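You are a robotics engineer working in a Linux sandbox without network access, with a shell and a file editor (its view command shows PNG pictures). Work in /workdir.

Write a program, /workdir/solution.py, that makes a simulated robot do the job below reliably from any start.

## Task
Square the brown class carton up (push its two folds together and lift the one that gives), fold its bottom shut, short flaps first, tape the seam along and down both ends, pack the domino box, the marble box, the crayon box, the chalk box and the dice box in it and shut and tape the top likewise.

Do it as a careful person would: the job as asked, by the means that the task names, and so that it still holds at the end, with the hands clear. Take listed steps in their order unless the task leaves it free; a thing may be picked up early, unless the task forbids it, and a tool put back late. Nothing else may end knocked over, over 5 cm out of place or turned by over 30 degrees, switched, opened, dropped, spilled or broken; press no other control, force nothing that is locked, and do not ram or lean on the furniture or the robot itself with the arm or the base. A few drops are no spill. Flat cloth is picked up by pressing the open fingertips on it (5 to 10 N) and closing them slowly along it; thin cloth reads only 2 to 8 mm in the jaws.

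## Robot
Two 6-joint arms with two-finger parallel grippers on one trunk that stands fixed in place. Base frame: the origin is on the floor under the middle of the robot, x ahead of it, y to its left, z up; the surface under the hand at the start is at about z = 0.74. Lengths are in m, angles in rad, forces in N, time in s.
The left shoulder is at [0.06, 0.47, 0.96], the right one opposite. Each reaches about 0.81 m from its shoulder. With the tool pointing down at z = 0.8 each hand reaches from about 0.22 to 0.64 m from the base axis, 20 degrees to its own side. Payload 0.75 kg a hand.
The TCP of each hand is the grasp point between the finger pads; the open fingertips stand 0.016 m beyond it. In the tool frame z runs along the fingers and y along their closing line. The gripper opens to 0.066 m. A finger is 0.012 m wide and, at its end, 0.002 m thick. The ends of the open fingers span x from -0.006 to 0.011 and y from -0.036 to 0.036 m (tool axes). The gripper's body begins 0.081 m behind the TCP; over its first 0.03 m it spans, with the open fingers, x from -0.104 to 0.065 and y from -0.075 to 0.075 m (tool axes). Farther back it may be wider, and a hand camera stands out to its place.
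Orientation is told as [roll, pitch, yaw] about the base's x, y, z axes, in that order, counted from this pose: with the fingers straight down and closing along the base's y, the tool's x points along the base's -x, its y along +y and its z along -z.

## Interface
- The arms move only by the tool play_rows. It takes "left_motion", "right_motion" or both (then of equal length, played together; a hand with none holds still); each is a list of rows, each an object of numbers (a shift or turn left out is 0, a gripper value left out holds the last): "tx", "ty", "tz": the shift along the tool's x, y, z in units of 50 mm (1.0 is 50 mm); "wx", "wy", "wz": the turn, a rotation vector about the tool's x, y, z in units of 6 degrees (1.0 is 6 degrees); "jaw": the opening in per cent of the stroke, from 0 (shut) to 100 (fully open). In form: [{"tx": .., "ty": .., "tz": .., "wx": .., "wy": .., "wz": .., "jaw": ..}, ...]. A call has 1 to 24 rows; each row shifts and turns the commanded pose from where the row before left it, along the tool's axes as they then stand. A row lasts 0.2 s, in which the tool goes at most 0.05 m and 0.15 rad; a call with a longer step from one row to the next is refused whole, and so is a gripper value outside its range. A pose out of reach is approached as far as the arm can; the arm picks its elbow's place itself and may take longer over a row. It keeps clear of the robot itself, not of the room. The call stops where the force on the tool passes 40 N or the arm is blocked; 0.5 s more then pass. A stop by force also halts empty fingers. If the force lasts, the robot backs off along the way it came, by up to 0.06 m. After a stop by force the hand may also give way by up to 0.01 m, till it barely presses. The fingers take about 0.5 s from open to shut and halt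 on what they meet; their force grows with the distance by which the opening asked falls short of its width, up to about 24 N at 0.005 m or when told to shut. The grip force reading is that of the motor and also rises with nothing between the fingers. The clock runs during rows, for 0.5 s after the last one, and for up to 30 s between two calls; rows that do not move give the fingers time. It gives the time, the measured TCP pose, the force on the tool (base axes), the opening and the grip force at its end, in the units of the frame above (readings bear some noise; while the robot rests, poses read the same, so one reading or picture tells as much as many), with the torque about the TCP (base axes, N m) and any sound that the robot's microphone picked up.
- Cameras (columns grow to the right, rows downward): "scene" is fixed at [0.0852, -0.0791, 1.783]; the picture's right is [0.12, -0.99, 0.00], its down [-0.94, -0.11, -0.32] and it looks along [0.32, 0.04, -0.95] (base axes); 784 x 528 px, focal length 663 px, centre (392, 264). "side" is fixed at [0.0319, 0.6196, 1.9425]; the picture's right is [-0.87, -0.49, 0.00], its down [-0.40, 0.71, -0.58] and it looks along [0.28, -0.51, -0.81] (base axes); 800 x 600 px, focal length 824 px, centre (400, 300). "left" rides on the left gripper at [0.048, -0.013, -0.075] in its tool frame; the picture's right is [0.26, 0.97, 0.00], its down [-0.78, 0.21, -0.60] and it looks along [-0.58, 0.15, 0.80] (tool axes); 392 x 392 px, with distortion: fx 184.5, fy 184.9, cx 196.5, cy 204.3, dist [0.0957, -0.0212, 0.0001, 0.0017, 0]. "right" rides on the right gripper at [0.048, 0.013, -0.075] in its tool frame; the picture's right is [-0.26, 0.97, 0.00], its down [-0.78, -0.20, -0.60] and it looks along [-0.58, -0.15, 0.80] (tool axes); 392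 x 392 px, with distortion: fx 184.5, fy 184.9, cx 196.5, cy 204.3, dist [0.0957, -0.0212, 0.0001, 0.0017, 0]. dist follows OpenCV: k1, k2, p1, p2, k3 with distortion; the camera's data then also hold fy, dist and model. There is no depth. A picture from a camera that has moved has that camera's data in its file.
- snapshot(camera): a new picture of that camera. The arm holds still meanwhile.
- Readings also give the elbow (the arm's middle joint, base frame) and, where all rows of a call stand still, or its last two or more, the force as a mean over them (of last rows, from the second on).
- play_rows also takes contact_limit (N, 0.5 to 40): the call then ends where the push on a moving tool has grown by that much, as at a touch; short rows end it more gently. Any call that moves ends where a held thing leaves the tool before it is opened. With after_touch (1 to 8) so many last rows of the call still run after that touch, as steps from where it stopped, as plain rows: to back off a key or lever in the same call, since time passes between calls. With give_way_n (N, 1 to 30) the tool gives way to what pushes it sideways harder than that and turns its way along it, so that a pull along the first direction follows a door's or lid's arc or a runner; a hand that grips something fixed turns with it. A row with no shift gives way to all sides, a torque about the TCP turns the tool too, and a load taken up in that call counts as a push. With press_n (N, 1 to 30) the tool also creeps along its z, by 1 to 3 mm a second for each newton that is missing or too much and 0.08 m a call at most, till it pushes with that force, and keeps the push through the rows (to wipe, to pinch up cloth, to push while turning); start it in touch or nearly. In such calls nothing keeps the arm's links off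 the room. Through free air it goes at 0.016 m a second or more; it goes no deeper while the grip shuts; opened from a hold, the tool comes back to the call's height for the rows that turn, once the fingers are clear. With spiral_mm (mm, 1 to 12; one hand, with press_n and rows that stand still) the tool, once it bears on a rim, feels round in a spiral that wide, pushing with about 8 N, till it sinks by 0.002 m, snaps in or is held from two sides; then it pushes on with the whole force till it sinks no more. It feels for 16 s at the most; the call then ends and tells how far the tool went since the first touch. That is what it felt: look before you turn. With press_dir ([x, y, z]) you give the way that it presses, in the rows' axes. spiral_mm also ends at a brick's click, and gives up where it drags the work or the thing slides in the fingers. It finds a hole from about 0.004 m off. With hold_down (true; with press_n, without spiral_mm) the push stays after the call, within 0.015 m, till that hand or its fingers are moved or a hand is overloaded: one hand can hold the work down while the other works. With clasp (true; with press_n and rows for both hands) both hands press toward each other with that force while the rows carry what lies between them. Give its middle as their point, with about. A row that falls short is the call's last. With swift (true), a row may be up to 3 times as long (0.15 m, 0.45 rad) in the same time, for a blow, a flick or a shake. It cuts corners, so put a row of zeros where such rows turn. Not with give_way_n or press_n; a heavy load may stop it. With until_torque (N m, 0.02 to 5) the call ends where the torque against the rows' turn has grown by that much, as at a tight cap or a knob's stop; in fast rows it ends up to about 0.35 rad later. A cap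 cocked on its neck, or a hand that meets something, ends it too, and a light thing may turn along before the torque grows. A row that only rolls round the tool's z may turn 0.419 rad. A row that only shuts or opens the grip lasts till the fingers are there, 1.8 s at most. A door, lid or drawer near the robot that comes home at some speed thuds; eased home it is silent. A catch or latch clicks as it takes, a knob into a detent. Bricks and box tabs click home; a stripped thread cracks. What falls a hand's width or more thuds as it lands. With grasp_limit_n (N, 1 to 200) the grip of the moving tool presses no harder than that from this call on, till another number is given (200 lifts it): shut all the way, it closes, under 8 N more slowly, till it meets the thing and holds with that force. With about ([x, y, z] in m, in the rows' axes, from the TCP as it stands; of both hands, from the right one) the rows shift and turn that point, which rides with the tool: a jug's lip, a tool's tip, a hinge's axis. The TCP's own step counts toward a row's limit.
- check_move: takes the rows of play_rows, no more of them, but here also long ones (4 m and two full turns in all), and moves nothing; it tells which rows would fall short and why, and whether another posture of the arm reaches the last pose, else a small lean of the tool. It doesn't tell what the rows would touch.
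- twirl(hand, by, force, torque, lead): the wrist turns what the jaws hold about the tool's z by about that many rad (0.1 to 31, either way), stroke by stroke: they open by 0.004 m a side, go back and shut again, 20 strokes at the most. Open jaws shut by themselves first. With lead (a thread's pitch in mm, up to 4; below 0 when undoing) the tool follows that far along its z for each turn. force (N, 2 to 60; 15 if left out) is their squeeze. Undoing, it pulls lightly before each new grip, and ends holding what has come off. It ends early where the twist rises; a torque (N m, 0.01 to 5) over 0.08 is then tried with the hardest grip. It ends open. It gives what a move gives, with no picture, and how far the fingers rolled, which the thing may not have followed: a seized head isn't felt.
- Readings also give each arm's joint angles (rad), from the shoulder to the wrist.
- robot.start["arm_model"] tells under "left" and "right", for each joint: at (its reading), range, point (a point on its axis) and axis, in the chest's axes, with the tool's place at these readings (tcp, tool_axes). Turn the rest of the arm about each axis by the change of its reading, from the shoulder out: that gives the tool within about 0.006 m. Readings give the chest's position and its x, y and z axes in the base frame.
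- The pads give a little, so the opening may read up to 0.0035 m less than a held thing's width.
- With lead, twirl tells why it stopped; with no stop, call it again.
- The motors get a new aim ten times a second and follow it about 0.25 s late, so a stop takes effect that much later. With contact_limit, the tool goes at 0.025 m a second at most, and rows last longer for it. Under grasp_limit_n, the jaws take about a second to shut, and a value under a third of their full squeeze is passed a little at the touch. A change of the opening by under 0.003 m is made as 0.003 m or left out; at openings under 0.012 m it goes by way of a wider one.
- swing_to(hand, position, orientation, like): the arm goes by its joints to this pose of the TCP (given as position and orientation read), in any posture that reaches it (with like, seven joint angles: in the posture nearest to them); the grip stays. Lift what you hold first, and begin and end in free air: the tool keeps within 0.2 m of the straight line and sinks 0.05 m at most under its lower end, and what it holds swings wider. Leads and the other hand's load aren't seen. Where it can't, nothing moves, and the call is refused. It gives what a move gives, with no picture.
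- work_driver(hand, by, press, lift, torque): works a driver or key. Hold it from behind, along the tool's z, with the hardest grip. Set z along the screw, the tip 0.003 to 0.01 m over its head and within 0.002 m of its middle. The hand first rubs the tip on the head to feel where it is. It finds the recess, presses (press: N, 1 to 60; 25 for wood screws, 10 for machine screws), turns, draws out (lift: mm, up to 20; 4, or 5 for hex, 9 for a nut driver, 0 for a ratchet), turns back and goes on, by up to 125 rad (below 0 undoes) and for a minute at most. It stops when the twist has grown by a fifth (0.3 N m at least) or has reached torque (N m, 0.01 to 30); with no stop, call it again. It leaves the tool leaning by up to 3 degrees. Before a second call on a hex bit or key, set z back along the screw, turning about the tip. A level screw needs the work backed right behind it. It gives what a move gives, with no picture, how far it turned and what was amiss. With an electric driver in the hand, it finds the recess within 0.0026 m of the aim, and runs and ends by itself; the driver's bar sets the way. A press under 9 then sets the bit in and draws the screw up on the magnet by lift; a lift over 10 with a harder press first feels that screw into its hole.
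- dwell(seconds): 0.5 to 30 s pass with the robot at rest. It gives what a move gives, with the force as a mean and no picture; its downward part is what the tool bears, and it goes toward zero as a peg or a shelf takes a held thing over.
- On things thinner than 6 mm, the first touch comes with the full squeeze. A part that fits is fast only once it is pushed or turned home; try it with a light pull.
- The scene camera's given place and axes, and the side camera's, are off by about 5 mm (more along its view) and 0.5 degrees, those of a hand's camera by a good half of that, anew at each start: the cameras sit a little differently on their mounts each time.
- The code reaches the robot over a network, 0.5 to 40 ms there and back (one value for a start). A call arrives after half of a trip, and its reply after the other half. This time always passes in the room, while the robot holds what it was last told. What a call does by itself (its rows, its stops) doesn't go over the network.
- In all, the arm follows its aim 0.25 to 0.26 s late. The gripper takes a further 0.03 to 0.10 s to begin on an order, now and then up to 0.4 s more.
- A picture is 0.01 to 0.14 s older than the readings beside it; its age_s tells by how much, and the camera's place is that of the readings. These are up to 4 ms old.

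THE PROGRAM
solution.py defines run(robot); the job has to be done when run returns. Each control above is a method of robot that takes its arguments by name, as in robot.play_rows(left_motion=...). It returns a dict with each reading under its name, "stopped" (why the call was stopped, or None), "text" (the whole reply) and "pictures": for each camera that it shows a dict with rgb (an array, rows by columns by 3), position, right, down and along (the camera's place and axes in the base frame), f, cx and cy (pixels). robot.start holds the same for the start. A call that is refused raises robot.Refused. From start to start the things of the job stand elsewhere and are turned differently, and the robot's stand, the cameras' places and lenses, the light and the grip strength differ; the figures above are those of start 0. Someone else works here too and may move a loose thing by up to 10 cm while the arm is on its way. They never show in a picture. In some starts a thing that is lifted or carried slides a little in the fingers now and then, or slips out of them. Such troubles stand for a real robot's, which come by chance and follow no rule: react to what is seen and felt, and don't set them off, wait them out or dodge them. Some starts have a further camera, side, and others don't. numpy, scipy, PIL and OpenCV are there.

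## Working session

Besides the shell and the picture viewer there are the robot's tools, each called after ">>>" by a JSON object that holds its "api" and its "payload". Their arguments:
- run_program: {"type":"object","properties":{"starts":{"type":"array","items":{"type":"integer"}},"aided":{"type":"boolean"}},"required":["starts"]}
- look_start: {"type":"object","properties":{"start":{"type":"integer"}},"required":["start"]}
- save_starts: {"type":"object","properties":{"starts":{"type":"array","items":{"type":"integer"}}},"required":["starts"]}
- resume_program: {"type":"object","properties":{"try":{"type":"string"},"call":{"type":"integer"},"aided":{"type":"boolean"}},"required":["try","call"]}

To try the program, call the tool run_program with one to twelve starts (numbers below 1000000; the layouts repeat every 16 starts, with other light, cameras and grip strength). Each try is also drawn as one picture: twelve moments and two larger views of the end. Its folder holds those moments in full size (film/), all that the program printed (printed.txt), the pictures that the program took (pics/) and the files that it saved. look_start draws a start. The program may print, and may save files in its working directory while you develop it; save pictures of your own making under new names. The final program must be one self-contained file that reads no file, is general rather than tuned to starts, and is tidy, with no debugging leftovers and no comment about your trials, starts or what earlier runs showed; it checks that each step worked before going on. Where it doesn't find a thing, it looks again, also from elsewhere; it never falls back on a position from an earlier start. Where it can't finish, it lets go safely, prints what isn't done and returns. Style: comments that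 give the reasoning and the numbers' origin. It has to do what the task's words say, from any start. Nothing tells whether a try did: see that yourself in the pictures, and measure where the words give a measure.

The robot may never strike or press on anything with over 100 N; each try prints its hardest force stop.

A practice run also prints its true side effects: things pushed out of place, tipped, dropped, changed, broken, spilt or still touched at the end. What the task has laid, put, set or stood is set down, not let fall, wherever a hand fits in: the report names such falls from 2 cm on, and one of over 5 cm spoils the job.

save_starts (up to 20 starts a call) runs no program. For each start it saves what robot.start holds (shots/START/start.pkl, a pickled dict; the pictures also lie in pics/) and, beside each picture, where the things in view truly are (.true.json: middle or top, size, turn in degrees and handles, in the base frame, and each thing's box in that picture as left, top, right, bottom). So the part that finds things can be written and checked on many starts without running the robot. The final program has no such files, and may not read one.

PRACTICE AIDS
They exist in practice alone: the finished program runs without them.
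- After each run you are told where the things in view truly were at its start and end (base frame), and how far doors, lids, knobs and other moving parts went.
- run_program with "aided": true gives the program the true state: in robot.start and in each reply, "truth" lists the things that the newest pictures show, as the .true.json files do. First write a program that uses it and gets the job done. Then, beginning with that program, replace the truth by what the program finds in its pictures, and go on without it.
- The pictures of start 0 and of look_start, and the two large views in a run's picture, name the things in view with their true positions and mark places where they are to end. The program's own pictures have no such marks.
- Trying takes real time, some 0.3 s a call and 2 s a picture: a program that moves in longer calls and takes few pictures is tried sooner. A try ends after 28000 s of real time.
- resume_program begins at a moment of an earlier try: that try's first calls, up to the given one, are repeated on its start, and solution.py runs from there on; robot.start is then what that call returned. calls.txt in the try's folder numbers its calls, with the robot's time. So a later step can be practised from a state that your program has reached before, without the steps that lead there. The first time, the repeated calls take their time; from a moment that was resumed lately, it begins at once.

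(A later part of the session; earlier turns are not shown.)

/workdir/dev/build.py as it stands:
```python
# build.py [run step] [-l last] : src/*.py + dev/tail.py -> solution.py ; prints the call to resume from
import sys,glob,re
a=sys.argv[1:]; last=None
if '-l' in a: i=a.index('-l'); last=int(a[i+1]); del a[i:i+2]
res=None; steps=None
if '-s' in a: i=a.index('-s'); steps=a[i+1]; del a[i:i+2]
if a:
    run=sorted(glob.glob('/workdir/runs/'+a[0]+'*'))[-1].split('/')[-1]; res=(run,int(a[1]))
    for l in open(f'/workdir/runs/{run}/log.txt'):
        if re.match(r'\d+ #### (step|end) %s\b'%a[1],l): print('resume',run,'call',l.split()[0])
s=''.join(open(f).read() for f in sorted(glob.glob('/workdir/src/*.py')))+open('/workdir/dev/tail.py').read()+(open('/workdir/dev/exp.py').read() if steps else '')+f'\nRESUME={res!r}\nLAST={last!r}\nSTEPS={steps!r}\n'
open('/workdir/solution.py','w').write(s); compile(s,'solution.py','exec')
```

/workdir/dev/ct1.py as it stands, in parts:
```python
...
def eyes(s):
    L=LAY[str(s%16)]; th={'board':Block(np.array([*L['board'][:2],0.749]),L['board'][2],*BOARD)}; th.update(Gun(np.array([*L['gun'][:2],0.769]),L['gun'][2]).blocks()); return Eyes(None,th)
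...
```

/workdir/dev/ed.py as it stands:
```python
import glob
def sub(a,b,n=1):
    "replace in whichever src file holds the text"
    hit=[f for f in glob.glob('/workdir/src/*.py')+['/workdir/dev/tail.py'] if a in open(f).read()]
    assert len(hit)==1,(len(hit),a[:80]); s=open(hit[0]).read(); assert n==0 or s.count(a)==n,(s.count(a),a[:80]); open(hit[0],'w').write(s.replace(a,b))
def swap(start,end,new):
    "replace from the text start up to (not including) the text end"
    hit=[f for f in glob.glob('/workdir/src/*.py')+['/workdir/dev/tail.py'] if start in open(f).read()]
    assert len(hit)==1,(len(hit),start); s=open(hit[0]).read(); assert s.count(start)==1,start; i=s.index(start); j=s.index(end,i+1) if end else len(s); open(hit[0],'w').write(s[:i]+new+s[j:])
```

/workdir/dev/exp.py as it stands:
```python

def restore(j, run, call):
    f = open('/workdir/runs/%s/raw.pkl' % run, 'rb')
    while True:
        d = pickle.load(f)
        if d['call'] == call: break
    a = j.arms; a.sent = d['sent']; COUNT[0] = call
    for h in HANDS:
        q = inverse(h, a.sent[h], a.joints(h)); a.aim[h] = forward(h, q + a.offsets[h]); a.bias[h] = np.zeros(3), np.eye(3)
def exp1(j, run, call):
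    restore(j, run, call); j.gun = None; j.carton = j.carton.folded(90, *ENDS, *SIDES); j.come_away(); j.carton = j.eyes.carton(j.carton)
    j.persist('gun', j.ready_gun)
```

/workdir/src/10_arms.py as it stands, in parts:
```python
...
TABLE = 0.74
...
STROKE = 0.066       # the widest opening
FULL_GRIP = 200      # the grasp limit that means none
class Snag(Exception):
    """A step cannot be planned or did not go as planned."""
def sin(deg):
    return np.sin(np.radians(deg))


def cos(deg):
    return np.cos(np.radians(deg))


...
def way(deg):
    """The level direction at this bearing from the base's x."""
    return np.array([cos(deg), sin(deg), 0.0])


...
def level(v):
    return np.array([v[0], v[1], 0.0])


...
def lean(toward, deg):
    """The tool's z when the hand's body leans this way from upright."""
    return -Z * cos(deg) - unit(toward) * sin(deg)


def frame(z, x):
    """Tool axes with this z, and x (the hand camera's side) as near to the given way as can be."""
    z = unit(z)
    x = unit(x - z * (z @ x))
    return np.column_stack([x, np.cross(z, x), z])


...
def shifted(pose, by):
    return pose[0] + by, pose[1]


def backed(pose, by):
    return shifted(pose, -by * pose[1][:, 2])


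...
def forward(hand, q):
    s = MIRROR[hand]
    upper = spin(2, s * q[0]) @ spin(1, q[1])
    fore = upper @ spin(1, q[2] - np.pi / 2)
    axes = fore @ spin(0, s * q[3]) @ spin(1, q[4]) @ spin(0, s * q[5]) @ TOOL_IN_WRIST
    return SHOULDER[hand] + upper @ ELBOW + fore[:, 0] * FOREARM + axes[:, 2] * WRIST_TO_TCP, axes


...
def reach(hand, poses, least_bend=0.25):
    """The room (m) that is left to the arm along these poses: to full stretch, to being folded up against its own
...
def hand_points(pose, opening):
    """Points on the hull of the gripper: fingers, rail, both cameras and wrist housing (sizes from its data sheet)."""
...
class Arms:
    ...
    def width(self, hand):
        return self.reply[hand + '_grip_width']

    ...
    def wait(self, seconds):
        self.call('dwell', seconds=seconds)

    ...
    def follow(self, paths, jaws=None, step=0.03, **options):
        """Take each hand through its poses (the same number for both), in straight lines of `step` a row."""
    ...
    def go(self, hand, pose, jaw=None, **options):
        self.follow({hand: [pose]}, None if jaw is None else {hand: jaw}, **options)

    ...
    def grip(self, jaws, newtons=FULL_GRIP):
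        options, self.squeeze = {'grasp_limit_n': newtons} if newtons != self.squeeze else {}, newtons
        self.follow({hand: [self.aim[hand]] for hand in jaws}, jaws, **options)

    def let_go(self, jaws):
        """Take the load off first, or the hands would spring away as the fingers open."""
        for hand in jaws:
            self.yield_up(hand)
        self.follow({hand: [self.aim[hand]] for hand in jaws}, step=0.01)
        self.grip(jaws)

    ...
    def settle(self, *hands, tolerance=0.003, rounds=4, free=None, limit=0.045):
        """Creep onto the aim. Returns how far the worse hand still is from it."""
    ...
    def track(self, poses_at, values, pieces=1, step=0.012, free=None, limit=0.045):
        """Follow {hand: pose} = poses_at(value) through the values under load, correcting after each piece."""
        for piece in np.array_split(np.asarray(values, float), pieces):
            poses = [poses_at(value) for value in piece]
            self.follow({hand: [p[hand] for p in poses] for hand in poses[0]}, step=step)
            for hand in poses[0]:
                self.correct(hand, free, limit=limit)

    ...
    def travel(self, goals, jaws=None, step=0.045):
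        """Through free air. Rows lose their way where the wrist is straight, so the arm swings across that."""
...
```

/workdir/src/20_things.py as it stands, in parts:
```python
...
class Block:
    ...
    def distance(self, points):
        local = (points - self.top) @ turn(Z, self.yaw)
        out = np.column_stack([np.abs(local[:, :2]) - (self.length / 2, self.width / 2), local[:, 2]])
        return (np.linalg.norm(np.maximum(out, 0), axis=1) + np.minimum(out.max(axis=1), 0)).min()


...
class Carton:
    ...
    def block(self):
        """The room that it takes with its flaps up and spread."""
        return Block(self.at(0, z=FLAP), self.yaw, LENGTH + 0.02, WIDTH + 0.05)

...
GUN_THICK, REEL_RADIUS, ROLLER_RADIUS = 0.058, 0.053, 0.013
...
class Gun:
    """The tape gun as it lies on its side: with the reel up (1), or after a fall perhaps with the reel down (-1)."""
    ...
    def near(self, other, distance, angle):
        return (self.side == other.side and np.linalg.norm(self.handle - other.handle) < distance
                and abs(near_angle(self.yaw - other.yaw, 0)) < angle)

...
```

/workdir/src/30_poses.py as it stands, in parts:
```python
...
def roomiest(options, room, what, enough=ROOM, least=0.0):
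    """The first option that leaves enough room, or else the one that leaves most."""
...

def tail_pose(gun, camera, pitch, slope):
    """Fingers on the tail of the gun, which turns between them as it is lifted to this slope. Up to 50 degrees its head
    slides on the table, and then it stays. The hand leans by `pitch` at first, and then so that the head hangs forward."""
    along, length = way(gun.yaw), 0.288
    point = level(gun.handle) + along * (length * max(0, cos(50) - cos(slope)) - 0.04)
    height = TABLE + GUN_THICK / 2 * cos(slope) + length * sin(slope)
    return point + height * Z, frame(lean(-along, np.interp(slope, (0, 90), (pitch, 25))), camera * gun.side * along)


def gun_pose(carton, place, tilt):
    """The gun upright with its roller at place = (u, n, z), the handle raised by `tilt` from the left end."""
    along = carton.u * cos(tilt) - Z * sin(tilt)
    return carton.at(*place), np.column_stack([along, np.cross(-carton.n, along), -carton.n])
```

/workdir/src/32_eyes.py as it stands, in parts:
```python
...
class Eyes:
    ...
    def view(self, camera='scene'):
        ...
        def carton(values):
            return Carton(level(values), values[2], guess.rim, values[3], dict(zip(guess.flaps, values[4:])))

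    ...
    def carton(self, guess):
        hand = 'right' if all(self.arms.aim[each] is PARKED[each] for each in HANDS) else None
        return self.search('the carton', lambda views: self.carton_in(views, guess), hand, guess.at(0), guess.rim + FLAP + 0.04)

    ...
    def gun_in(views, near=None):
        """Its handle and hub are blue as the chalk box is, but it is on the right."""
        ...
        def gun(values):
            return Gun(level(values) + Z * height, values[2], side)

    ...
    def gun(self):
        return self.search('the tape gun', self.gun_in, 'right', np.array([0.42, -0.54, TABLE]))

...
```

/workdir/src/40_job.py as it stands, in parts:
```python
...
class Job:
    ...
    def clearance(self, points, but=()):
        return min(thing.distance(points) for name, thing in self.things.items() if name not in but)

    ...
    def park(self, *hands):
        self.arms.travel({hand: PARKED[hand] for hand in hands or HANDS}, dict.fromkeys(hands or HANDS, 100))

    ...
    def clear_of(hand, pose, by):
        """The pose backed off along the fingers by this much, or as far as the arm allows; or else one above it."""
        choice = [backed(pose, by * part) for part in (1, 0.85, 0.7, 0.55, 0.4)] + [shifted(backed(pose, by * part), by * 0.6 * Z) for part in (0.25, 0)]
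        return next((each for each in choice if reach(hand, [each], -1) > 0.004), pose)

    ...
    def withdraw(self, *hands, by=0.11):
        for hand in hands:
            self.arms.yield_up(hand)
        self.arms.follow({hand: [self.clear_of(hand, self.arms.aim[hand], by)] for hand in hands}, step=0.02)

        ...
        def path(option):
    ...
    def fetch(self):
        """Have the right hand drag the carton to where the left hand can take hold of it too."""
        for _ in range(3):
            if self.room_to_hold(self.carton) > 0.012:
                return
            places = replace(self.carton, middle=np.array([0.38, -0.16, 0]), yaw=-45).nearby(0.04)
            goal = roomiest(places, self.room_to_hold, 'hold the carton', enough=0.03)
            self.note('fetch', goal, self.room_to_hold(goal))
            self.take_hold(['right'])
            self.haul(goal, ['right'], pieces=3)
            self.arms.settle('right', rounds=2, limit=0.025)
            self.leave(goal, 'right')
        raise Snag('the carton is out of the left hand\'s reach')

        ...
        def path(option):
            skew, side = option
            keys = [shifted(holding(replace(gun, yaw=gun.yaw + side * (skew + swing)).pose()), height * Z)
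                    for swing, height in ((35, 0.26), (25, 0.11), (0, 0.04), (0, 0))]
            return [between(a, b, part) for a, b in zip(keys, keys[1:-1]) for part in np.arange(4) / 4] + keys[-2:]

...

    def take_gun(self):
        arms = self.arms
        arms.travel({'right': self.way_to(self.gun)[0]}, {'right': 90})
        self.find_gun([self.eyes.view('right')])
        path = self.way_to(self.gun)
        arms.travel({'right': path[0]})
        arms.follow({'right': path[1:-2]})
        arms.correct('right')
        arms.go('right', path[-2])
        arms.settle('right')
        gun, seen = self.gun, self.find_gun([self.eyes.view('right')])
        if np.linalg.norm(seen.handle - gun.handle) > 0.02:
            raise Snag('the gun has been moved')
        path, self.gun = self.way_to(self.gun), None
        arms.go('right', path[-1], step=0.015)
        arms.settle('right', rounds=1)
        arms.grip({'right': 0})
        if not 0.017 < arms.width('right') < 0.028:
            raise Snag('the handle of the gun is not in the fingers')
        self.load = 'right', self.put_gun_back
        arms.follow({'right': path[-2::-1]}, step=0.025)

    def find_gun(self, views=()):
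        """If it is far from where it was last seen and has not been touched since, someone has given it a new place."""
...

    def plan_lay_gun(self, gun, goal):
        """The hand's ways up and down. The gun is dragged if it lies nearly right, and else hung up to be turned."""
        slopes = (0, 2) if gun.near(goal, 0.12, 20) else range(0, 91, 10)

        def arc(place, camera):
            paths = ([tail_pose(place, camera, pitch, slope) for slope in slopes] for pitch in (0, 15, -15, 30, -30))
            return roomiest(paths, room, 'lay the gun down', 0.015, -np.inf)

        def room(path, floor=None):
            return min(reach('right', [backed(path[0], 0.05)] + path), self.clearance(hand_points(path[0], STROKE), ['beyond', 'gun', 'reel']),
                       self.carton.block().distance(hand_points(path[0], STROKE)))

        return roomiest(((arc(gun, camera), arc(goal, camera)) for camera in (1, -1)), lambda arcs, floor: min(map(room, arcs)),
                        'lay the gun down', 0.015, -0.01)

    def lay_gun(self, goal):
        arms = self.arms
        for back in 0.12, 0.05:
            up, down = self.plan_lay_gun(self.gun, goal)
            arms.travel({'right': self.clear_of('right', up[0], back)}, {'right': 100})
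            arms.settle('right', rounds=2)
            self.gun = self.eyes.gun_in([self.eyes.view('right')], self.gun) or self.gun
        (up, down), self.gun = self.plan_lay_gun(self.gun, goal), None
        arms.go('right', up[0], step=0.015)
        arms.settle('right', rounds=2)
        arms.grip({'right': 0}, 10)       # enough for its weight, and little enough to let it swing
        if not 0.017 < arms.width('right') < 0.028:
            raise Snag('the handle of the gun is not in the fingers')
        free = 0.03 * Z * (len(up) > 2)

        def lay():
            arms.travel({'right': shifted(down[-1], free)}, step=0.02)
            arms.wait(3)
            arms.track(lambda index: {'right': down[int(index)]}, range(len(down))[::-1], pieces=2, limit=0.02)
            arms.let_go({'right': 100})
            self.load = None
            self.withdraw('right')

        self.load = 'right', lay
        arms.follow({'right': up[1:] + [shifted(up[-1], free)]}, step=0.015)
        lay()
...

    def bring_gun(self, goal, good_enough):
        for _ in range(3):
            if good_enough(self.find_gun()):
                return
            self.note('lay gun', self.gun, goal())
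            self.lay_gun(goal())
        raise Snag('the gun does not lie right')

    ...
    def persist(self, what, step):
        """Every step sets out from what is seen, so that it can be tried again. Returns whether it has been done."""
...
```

```bash
cd /workdir; cut -c1-200 runs/106_start15/log.txt; ls runs/106_start15/shots runs/106_start15/film; cat runs/106_start15/printed.txt
```

```text
243 #### step 0 exp1(j,'105_start15',533) t=902
534     ~ r t=902.3 at [ 0.377 -0.506  0.985] miss [0 0 0] rot [0 0 0] bias [0 0 0] F [-1 -1 -1] w 0.0000 q [ 0.3 -0.3  2.4 -0.9  0.9 -1.6]
535     ~ r t=903.3 at [ 0.377 -0.506  0.985] miss [0 0 0] rot [0 0 0] bias [0 0 0] F [ 0 -1  0] w 0.0121 q [ 0.3 -0.3  2.4 -0.9  0.9 -1.6]
536     ~ r t=904.6 at [ 0.36  -0.493  1.029] miss [1 2 7] rot [ 1 -1  0] bias [0 0 0] F [ 1  1 -2] w 0.0121 q [ 0.4 -0.4  2.3 -0.8  1.1 -1.7]
537     ~ r t=905.5 at [ 0.36  -0.493  1.085] miss [0 0 5] rot [ 1 -1  0] bias [0 0 0] F [ 0  0 -2] w 0.0121 q [ 0.4 -0.5  2.1 -0.8  1.2 -1.8]
538     ~ l t=906.9 at [ 0.309 -0.082  0.963] miss [ -1   6 -13] rot [1 1 1] bias [0 0 0] F [ 0 -1 -1] w 0.0659 q [ 1.3  0.5  1.4 -0.7  0.6  0.9]
539     ~ l t=907.6 at [ 0.309 -0.082  0.964] miss [ -1   6 -14] rot [1 1 1] bias [0 0 0] F [ 0  0 -2] w 0.0659 q [ 1.3  0.5  1.4 -0.7  0.6  0.9]
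540     ~ l t=909.1 at [ 0.295 -0.071  1.033] miss [ -1   5 -19] rot [2 2 1] bias [0 0 0] F [ 2 -3 -1] w 0.0659 q [ 1.3  0.3  1.4 -0.6  0.6  0.8]
541     ~ l t=910.4 at [ 0.291 -0.072  1.111] miss [  3   1 -18] rot [2 1 1] bias [0 0 0] F [ 1 -1 -1] w 0.0659 q [ 1.3  0.3  1.3 -0.5  0.8  0.7]
543     ~ l t=917.1 at [0.234 0.555 1.11 ] miss [-14  -5  10] rot [5 2 2] bias [0 0 0] F [2 0 1] w 0.0659 q [-0.5 -0.5  1.9  0.1  1.8 -0.6]
543     ~ r t=917.1 at [ 0.221 -0.62   1.117] miss [-1  0  3] rot [ 0  0 -1] bias [0 0 0] F [-1  2 -2] w 0.0659 q [-0.7 -0.4  1.8 -0.   1.8 -0.8]
544 fit C(0.380,-0.146 y-43.1 c90 L90 R90 N90 F90) 0.995 0.036
544 gun 1 [   0.268   -0.506 -183.   ] 0.173
544 gun -1 [ 0.262 -0.507 -1.875] 0.459
545     ~ r t=919.4 at [ 0.32  -0.539  0.975] miss [ 0  0 -5] rot [0 0 0] bias [0 0 0] F [0 0 1] w 0.0659 q [-0.4 -0.2  2.1  0.2  1.4 -0.4]
547     ~ r t=922.0 at [ 0.424 -0.375  0.928] miss [ 1 -1  0] rot [ 0 -1  0] bias [0 0 0] F [-2 -2 -1] w 0.0659 q [ 0.5  0.7  1.3 -0.4  2.   0. ]
549     ~ r t=926.9 at [ 0.308 -0.432  0.936] miss [-2  0 -1] rot [0 0 0] bias [0 0 0] F [1 0 1] w 0.0659 q [ 0.3 -0.7  2.8 -0.5  0.4  2.2]
552     ~ r t=933.8 at [ 0.219 -0.619  1.118] miss [ 1 -1  2] rot [0 0 0] bias [0 0 0] F [ 0  0 -2] w 0.0659 q [-0.7 -0.4  1.8 -0.   1.8 -0.8]
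552 gun 1 [   0.275   -0.508 -180.   ] 0.420
552 gun -1 [ 0.263 -0.508 -1.125] 0.760
552 lay gun Gun(handle=array([ 0.263, -0.508,  0.769]), yaw=np.float64(-1.125), side=-1) Gun(handle=array([ 0.344, -0.485,  0.769]), yaw=np.float64(-10.5), side=1)
553     ~ r t=936.1 at [ 0.257 -0.508  0.889] miss [-3  1 -4] rot [0 1 0] bias [0 0 0] F [ 1 -1  0] w 0.0659 q [-0.2 -0.2  2.4 -0.   1.2 -0.1]
554     ~ r t=936.9 at [ 0.255 -0.508  0.885] miss [-1  1 -1] rot [0 0 0] bias [-2  0 -3] F [0 0 2] w 0.0659 q [-0.2 -0.1  2.4 -0.   1.2 -0.1]
555 gun 1 [   0.276   -0.509 -181.5  ] 0.200
555 gun -1 [ 0.266 -0.508 -1.5  ] 0.866
556     ~ r t=938.3 at [ 0.243 -0.507  0.821] miss [-5 -1 -4] rot [0 1 0] bias [0 0 0] F [0 0 1] w 0.0659 q [-0.2  0.   2.5 -0.   0.9 -0.1]
557     ~ r t=939.0 at [ 0.24  -0.508  0.818] miss [-1  0  0] rot [0 0 0] bias [-4 -1 -3] F [ 0 -1  2] w 0.0659 q [-0.2  0.   2.5 -0.   0.9 -0.1]
558 gun 1 [   0.272   -0.508 -182.25 ] 0.131
558 gun -1 [ 0.264 -0.508 -1.5  ] 0.850
559     ~ r t=940.5 at [ 0.227 -0.509  0.77 ] miss [-2  2 -1] rot [0 0 0] bias [-4 -1 -3] F [1 1 1] w 0.0659 q [-0.2  0.2  2.6 -0.1  0.6 -0.1]
560     ~ r t=941.2 at [ 0.224 -0.508  0.768] miss [0 1 1] rot [0 0 0] bias [-6  1 -4] F [ 2 -1  2] w 0.0659 q [-0.2  0.2  2.6 -0.1  0.6 -0.1]
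561     ~ r t=944.2 at [ 0.224 -0.507  0.768] miss [1 0 1] rot [0 0 0] bias [-6  1 -4] F [1 0 1] w 0.0222 q [-0.2  0.2  2.6 -0.1  0.6 -0.1]
563     ~ r t=952.4 at [ 0.402 -0.51   1.047] miss [ 7 -1 11] rot [-1 -2  1] bias [-6  1 -4] F [-2  1 -4] w 0.0218 q [-0.1 -0.3  2.   0.1  1.1 -0.1]
566     ~ r t=965.8 at [ 0.485 -0.512  1.051] miss [2 0 7] rot [ 0 -1  0] bias [0 0 0] F [-3  0 -5] w 0.0222 q [-0.1 -0.   1.7 -0.1  1.1 -3. ]
568     ~ r t=974.5 at [ 0.309 -0.478  0.981] miss [-4  0 -2] rot [ 1  0 -1] bias [0 0 0] F [2 1 2] w 0.0293 q [ 0.  -0.5  2.3 -0.1  1.1 -3. ]
569     ~ r t=979.0 at [ 0.3   -0.478  0.769] miss [4 0 0] rot [0 0 2] bias [-3  0 -2] F [-3  0  5] w 0.0277 q [-0.   0.2  2.5  0.   0.4 -3. ]
570     ~ r t=980.3 at [ 0.301 -0.479  0.769] miss [-1  1  0] rot [0 0 0] bias [0 0 0] F [-1  0  2] w 0.0273 q [-0.   0.2  2.5  0.   0.4 -3. ]
571     ~ r t=981.2 at [ 0.301 -0.479  0.769] miss [-1  1  0] rot [0 0 0] bias [0 0 0] F [-1  0  2] w 0.0659 q [-0.   0.2  2.5  0.   0.4 -3. ]
572     ~ r t=983.0 at [ 0.3   -0.48   0.876] miss [2 0 3] rot [ 0 -1  0] bias [0 0 0] F [-1  1 -2] w 0.0659 q [-0.  -0.2  2.4  0.   0.9 -3. ]
573     ~ r t=987.9 at [ 0.223 -0.621  1.115] miss [-3  1  5] rot [-1 -1 -1] bias [0 0 0] F [ 0  0 -2] w 0.0659 q [-0.8 -0.4  1.8  0.   1.8 -0.8]
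574 gun 1 [  0.343  -0.52  -46.125] 0.894
574 lay gun Gun(handle=array([ 0.343, -0.52 ,  0.769]), yaw=np.float64(-46.125), side=1) Gun(handle=array([ 0.344, -0.485,  0.769]), yaw=np.float64(-10.5), side=1)
575     ~ r t=991.6 at [ 0.321 -0.492  0.892] miss [-5  2 -3] rot [0 0 0] bias [0 0 0] F [-1  0  1] w 0.0659 q [-0.1 -0.1  2.3  0.   0.9  0.7]
576     ~ r t=992.3 at [ 0.315 -0.492  0.887] miss [0 1 2] rot [0 0 0] bias [-4  1 -3] F [1 1 1] w 0.0659 q [-0.1 -0.1  2.4  0.   0.9  0.7]
577 gun 1 [  0.345  -0.52  -46.875] 0.906
578     ~ r t=993.7 at [ 0.321 -0.49   0.822] miss [-4  0 -3] rot [0 0 0] bias [0 0 0] F [1 0 1] w 0.0659 q [-0.1  0.   2.4  0.   0.7  0.7]
579     ~ r t=994.4 at [ 0.319 -0.49   0.819] miss [-1  0  0] rot [0 0 0] bias [-3  0 -2] F [0 0 2] w 0.0659 q [-0.1  0.1  2.4  0.   0.7  0.7]
580 gun 1 [  0.346  -0.52  -46.875] 0.769
581     ~ r t=995.9 at [ 0.318 -0.49   0.769] miss [1 0 0] rot [ 0 -1  0] bias [-3  0 -2] F [0 0 1] w 0.0659 q [-0.1  0.2  2.5  0.   0.5  0.7]
582     ~ r t=998.8 at [ 0.319 -0.49   0.768] miss [-1  0  1] rot [0 0 0] bias [-3  0 -2] F [1 0 3] w 0.0218 q [-0.1  0.2  2.5  0.   0.5  0.7]
584     ~ r t=1006.9 at [ 0.44  -0.623  1.045] miss [ 5 -3 13] rot [-1 -2  0] bias [-3  0 -2] F [-2  1 -5] w 0.0218 q [-0.3 -0.1  1.7 -0.2  1.1  0.6]
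585     ~ r t=1009.8 at [ 0.484 -0.512  1.05 ] miss [3 1 8] rot [ 0 -2  0] bias [0 0 0] F [-2  0 -4] w 0.0218 q [-0.1 -0.   1.7 -0.1  1.1  0.1]
587     ~ r t=1018.6 at [ 0.307 -0.478  0.979] miss [-2  1  0] rot [ 1  0 -1] bias [0 0 0] F [2 0 0] w 0.0343 q [ 0.  -0.5  2.3 -0.1  1.1  0.2]
588   !! stopped in row 11 (right hand): the held thing left the tool; the commanded pose is now the measured one
588     ~ r t=1021.2 at [ 0.306 -0.478  0.877] miss [  -1    0 -108] rot [1 6 1] bias [0 0 0] F [-1  0  2] w 0.0324 q [-0.  -0.2  2.5 -0.   0.8  0.2]
588 SNAG gun stopped in row 11 (right hand): the held thing left the tool; the commanded pose is now the measured one track:314 < lay:1915 < lay_gun:1922 < bring_gun:1930 < ready_gun:1935
589 == snag t=1021 C(0.372,-0.150 y-43.8 c88 L90 R90 N90 F90) r miss [0 0 0] F [-1  0  2] w 0.0324
590     ~ r t=1023.9 at [ 0.304 -0.477  1.021] miss [ 2 -1  9] rot [ 0 -1  0] bias [0 0 0] F [ 0  0 -5] w 0.0265 q [-0.  -0.4  2.1 -0.   1.4  0.2]
591   !! stopped in row 10 (right hand): the held thing left the tool; the commanded pose is now the measured one
591     ~ r t=1026.7 at [ 0.483 -0.509  1.054] miss [ 4 -3  4] rot [ 0 -1  0] bias [0 0 0] F [-3  1 -1] w 0.0016 q [-0.1 -0.   1.7 -0.1  1.1  0.1]
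592     ~ r t=1027.4 at [ 0.484 -0.509  1.054] miss [0 0 0] rot [0 0 0] bias [0 0 0] F [0 0 1] w 0.0000 q [-0.1 -0.   1.7 -0.1  1.1  0.1]
593     ~ r t=1028.4 at [ 0.483 -0.509  1.055] miss [ 0  0 -1] rot [0 0 0] bias [0 0 0] F [-2  0 -1] w 0.0441 q [-0.1 -0.   1.7 -0.1  1.1  0.1]
594     ~ r t=1029.7 at [ 0.473 -0.506  1.103] miss [-1 -1  9] rot [ 0 -1  0] bias [0 0 0] F [ 0  0 -2] w 0.0441 q [-0.1 -0.1  1.6 -0.1  1.3  0.1]
595     ~ r t=1030.6 at [ 0.47  -0.506  1.161] miss [3 0 2] rot [0 0 0] bias [0 0 0] F [-2  1 -2] w 0.0441 q [-0.1 -0.   1.3 -0.1  1.5  0.1]
596     ~ l t=1032.9 at [0.22  0.55  1.116] miss [0 0 4] rot [ 1 -1  0] bias [0 0 0] F [ 0  0 -1] w 0.0659 q [-0.5 -0.6  1.9  0.   1.8 -0.5]
596     ~ r t=1032.9 at [ 0.223 -0.622  1.12 ] miss [-3  2  0] rot [0 1 0] bias [0 0 0] F [ 2 -1  1] w 0.0659 q [-0.8 -0.4  1.8  0.   1.8 -0.8]
597 fit C(0.380,-0.146 y-43.1 c90 L90 R90 N90 F90) 0.995 0.036
597 gun 1 [  0.359  -0.544 -31.875] 0.893
597 #### end 1
runs/106_start15/film:
00_0s.png
01_37s.png
02_77s.png
03_117s.png
04_176s.png
05_243s.png
06_367s.png
07_558s.png
08_770s.png
09_902s.png
10_988s.png
11_1033s.png

runs/106_start15/shots:
0544.pkl
0544_scene.jpg
0546.pkl
0546_right.jpg
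0548.pkl
0548_right.jpg
0550.pkl
0550_right.jpg
0555.pkl
0555_right.jpg
0558.pkl
0558_right.jpg
0574.pkl
0574_scene.jpg
0577.pkl
0577_right.jpg
0580.pkl
0580_right.jpg
0589.pkl
0589_scene.jpg
0597.pkl
0597_scene.jpg
Trying to gun: stopped in row 11 (right hand): the held thing left the tool; the commanded pose is now the measured one.
While coming away: stopped in row 10 (right hand): the held thing left the tool; the commanded pose is now the measured one.
```

View /workdir/runs/106_start15/film.png

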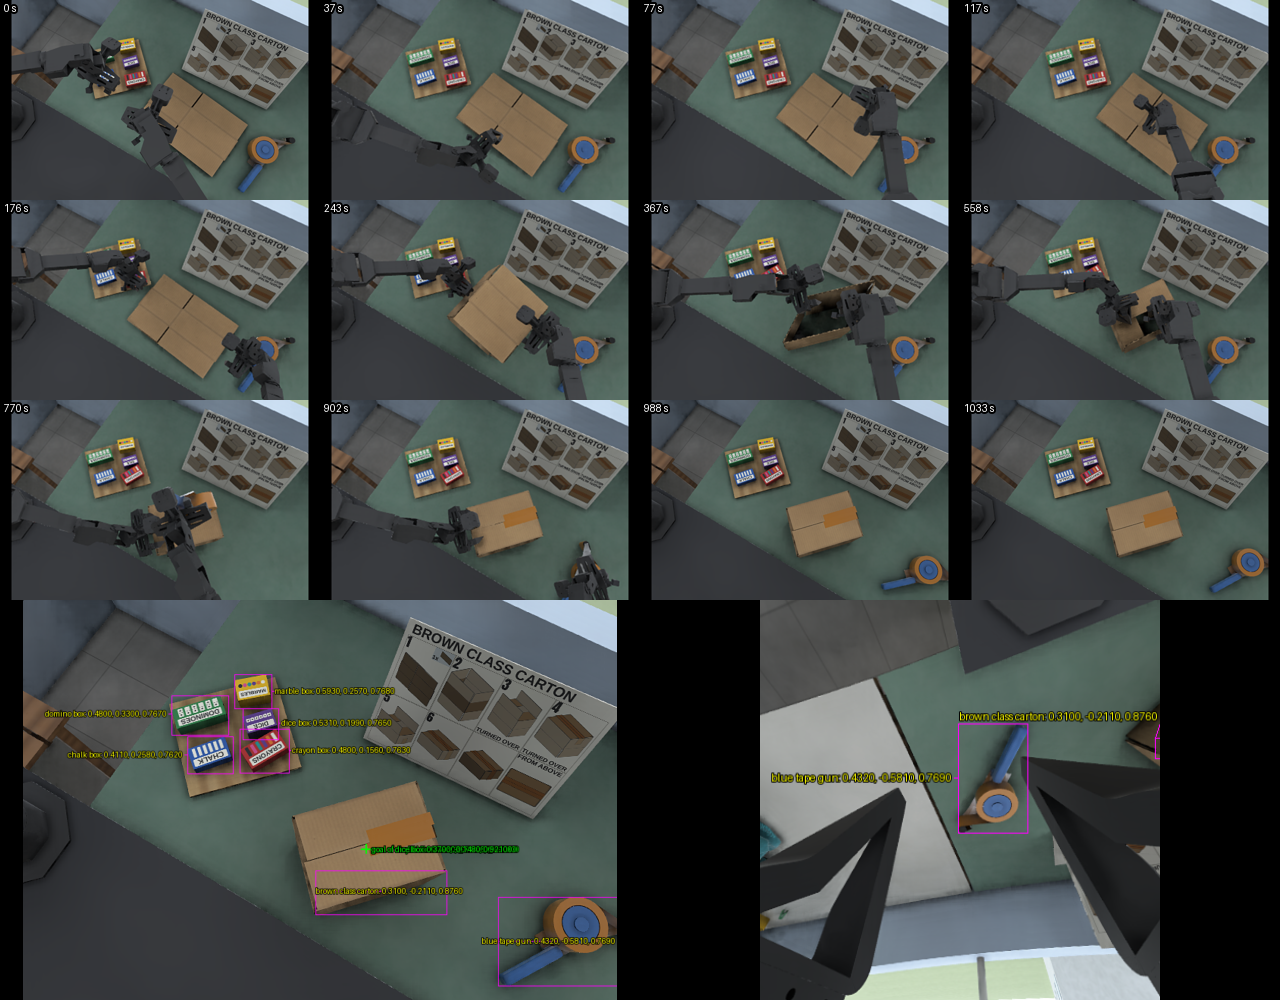

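```bash
cd /workdir; cat > /tmp/e2.py <<'E'
import sys; sys.path.insert(0,'/workdir/dev')
from ed import *
swap("def tail_pose(gun, camera, pitch, slope):","def gun_pose(",'''def tail_pose(gun, camera, pitch, slope=0, sweep=0):
    """Fingers on the tail of the gun, which turns between them as it is lifted to this slope. With a sweep of 1 its head
    stays where it is. The hand leans by `pitch` at first, and then so that the head hangs forward."""
    along, length = way(gun.yaw), 0.288
    point = level(gun.handle) + along * (sweep * length * (1 - cos(slope)) - 0.04)
    height = TABLE + GUN_THICK / 2 * cos(slope) + length * sin(slope)
    return point + height * Z, frame(lean(-along, np.interp(slope, (0, 90), (pitch, 25))), camera * gun.side * along)


''')
swap("    def plan_lay_gun(self, gun, goal):","    def bring_gun(",'''    def plan_lay_gun(self, gun, goal):
        """The hand's ways up and down. The gun is dragged if it lies nearly right. Else it is hung up, turned, and laid
        down near the deck, from where there is room to let its head trail: a head that is pushed jams and swerves."""
        slopes = 0, 2
        if not gun.near(goal, 0.3, 45):
            slopes, goal = range(0, 91, 10), replace(goal, handle=goal.handle - way(goal.yaw) * (goal.handle[0] - 0.3) / cos(goal.yaw))

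        def arc(place, camera, sweep):
            paths = ([tail_pose(place, camera, pitch, slope, sweep) for slope in slopes] for pitch in (0, 15, -15, 30, -30))
            return roomiest(paths, room, 'lay the gun down', 0.015, -np.inf)

        def room(path, floor=None):
            hull = hand_points(path[0], STROKE)
            return min(reach('right', [backed(path[0], 0.05)] + path), self.clearance(hull, ['beyond', 'gun', 'reel']), self.carton.block().distance(hull))

        return roomiest(((arc(gun, camera, 0.6), arc(goal, camera, 1.1)) for camera in (1, -1)), lambda arcs, floor: min(map(room, arcs)),
                        'lay the gun down', 0.015, -0.01)

    def lay_gun(self, goal):
        arms = self.arms
        for back in 0.12, 0.05:
            up, down = self.plan_lay_gun(self.gun, goal)
            arms.travel({'right': self.clear_of('right', up[0], back)}, {'right': 100})
            arms.settle('right', rounds=2)
            self.gun = self.eyes.gun_in([self.eyes.view('right')], self.gun) or self.gun
        (up, down), self.gun = self.plan_lay_gun(self.gun, goal), None
        hung = len(up) > 2
        arms.go('right', up[0], step=0.015)
        arms.settle('right', rounds=2)
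        self.grip_gun(15 if hung else FULL_GRIP)       # enough for its weight, and little enough to let it swing

        def lay():
            arms.travel({'right': shifted(down[-1], 0.03 * Z * hung)}, step=0.015)
            arms.wait(3)
            arms.track(lambda index: {'right': down[int(index)]}, range(len(down))[::-1], pieces=2, limit=0.02)
            arms.let_go({'right': 100})
            self.load = None
            self.withdraw('right')

        self.load = 'right', lay
        arms.follow({'right': up[1:] + [shifted(up[-1], 0.03 * Z * hung)]}, step=0.015)
        lay()
        self.park('right')

''')
sub("""        arms.grip({'right': 0})
        if not 0.017 < arms.width('right') < 0.028:
            raise Snag('the handle of the gun is not in the fingers')
        self.load = 'right', self.put_gun_back
""","""        self.grip_gun(FULL_GRIP)
        self.load = 'right', self.put_gun_back
""")
sub("""    def take_gun(self):
""","""    def grip_gun(self, newtons):
        self.arms.grip({'right': 0}, newtons)
        if not 0.017 < self.arms.width('right') < 0.028:
            raise Snag('the handle of the gun is not in the fingers')

    def take_gun(self):
""")
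sub("""        for _ in range(3):
            if good_enough(self.find_gun()):""","""        for _ in range(5):
            if good_enough(self.find_gun()):""")
E
python3 /tmp/e2.py; cat >> dev/exp.py <<'E'
def exp2(j):
    j.gun_home = Gun(j.gun_home.handle + (0.07, -0.03, 0), 15); j.persist('gun', j.return_gun)
E
python3 dev/build.py 105_start15 4 -s "exp1(j,'105_start15',533);exp2(j)"
```

```text
resume 105_start15 call 243
```

>>> {"api": "resume_program", "payload": {"try": "105_start15", "call": 533, "aided": true}}

```text
start 15: the program ran to its end; ended at 1134 s after 142 calls; force stops 0; side effects: none; picture: runs/107_start15/film.png
truly, at the start (base frame, m): domino box middle [0.48, 0.326, 0.767], turned 138.0 degrees; brown class carton inside top [0.398, -0.085, 0.828], turned -98.0 degrees; marble box middle [0.592, 0.252, 0.768], turned 131.0 degrees; crayon box middle [0.471, 0.133, 0.763], turned 133.0 degrees; chalk box middle [0.41, 0.255, 0.762], turned 140.0 degrees; dice box middle [0.53, 0.195, 0.765], turned 137.0 degrees; brown class carton left bottom flap middle [0.358, -0.044, 0.749], turned to 0.0 degrees (shut 90.0, open 0.0); brown class carton front bottom flap middle [0.349, -0.078, 0.742], turned to 0.0 degrees (shut 90.0, open 0.0); goods board middle [0.482, 0.24, 0.744], turned 45.0 degrees; brown class carton back bottom flap middle [0.325, -0.246, 0.752], turned to 0.0 degrees (shut 90.0, open 0.0); brown class carton left wall middle [0.447, -0.057, 0.749], turned to 2.0 degrees (shut 90.0, open 0.0); brown class carton right bottom flap middle [0.323, -0.282, 0.745], turned to -0.0 degrees (shut 90.0, open 0.0); brown class carton back wall middle [0.417, -0.26, 0.752], turned to 178.0 degrees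 (shut 90.0, open 0.0); brown class carton left top flap middle [0.536, -0.07, 0.749], turned to 0.0 degrees (shut 90.0, open 0.0); brown class carton right wall middle [0.412, -0.295, 0.745], turned to 2.0 degrees (shut 90.0, open 0.0); brown class carton front top flap middle [0.535, -0.105, 0.742], turned to 0.0 degrees (shut 90.0, open 0.0)
truly, at the end (base frame, m): brown class carton middle [0.308, -0.208, 0.876], turned -44.0 degrees; domino box middle [0.48, 0.33, 0.767], turned 139.0 degrees; brown class carton inside top [0.368, -0.145, 0.921], turned -44.0 degrees; marble box middle [0.593, 0.257, 0.768], turned 132.0 degrees; crayon box middle [0.48, 0.156, 0.763], turned 152.0 degrees; chalk box middle [0.411, 0.258, 0.762], turned 141.0 degrees; dice box middle [0.531, 0.199, 0.765], turned 138.0 degrees; blue tape gun middle [0.335, -0.597, 0.786], turned -37.0 degrees
truly, parts that move: brown class carton left bottom flap turns from 90 (shut) to 0 (open) degrees: 0 at the start, 0 to 89.9 on the way, 89.9 at the end; brown class carton front bottom flap turns from 90 (shut) to 0 (open) degrees: 0 at the start, 0 to 90.2 on the way, 90.1 at the end; brown class carton back bottom flap turns from 90 (shut) to 0 (open) degrees: 0 at the start, 0 to 90.2 on the way, 90.1 at the end; brown class carton left wall turns from 90 (shut) to 0 (open) degrees: 2 at the start, 2 to 87.8 on the way, 87.8 at the end; brown class carton right bottom flap turns from 90 (shut) to 0 (open) degrees: -0 at the start, -0 to 89.9 on the way, 89.9 at the end; brown class carton back wall turns from 90 (shut) to 0 (open) degrees: 178 at the start, 92.2 to 178 on the way, 92.2 at the end; brown class carton left top flap turns from 90 (shut) to 0 (open) degrees: 0 at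 the start, -0.7 to 0 on the way, -0.7 at the end; brown class carton right wall turns from 90 (shut) to 0 (open) degrees: 2 at the start, 2 to 87.8 on the way, 87.8 at the end
Trying to gun: the tape gun is not to be seen.
Trying to gun: the tape gun is not to be seen.
Trying to gun: the tape gun is not to be seen.
Trying to gun: the tape gun is not to be seen.
Trying to gun: the tape gun is not to be seen.
Trying to gun: the tape gun is not to be seen.
Trying to gun: the tape gun is not to be seen.
Trying to gun: the tape gun is not to be seen.
Trying to gun: the tape gun is not to be seen.
Trying to gun: the tape gun is not to be seen.
Trying to gun: the tape gun is not to be seen.
Trying to gun: the tape gun is not to be seen.
```

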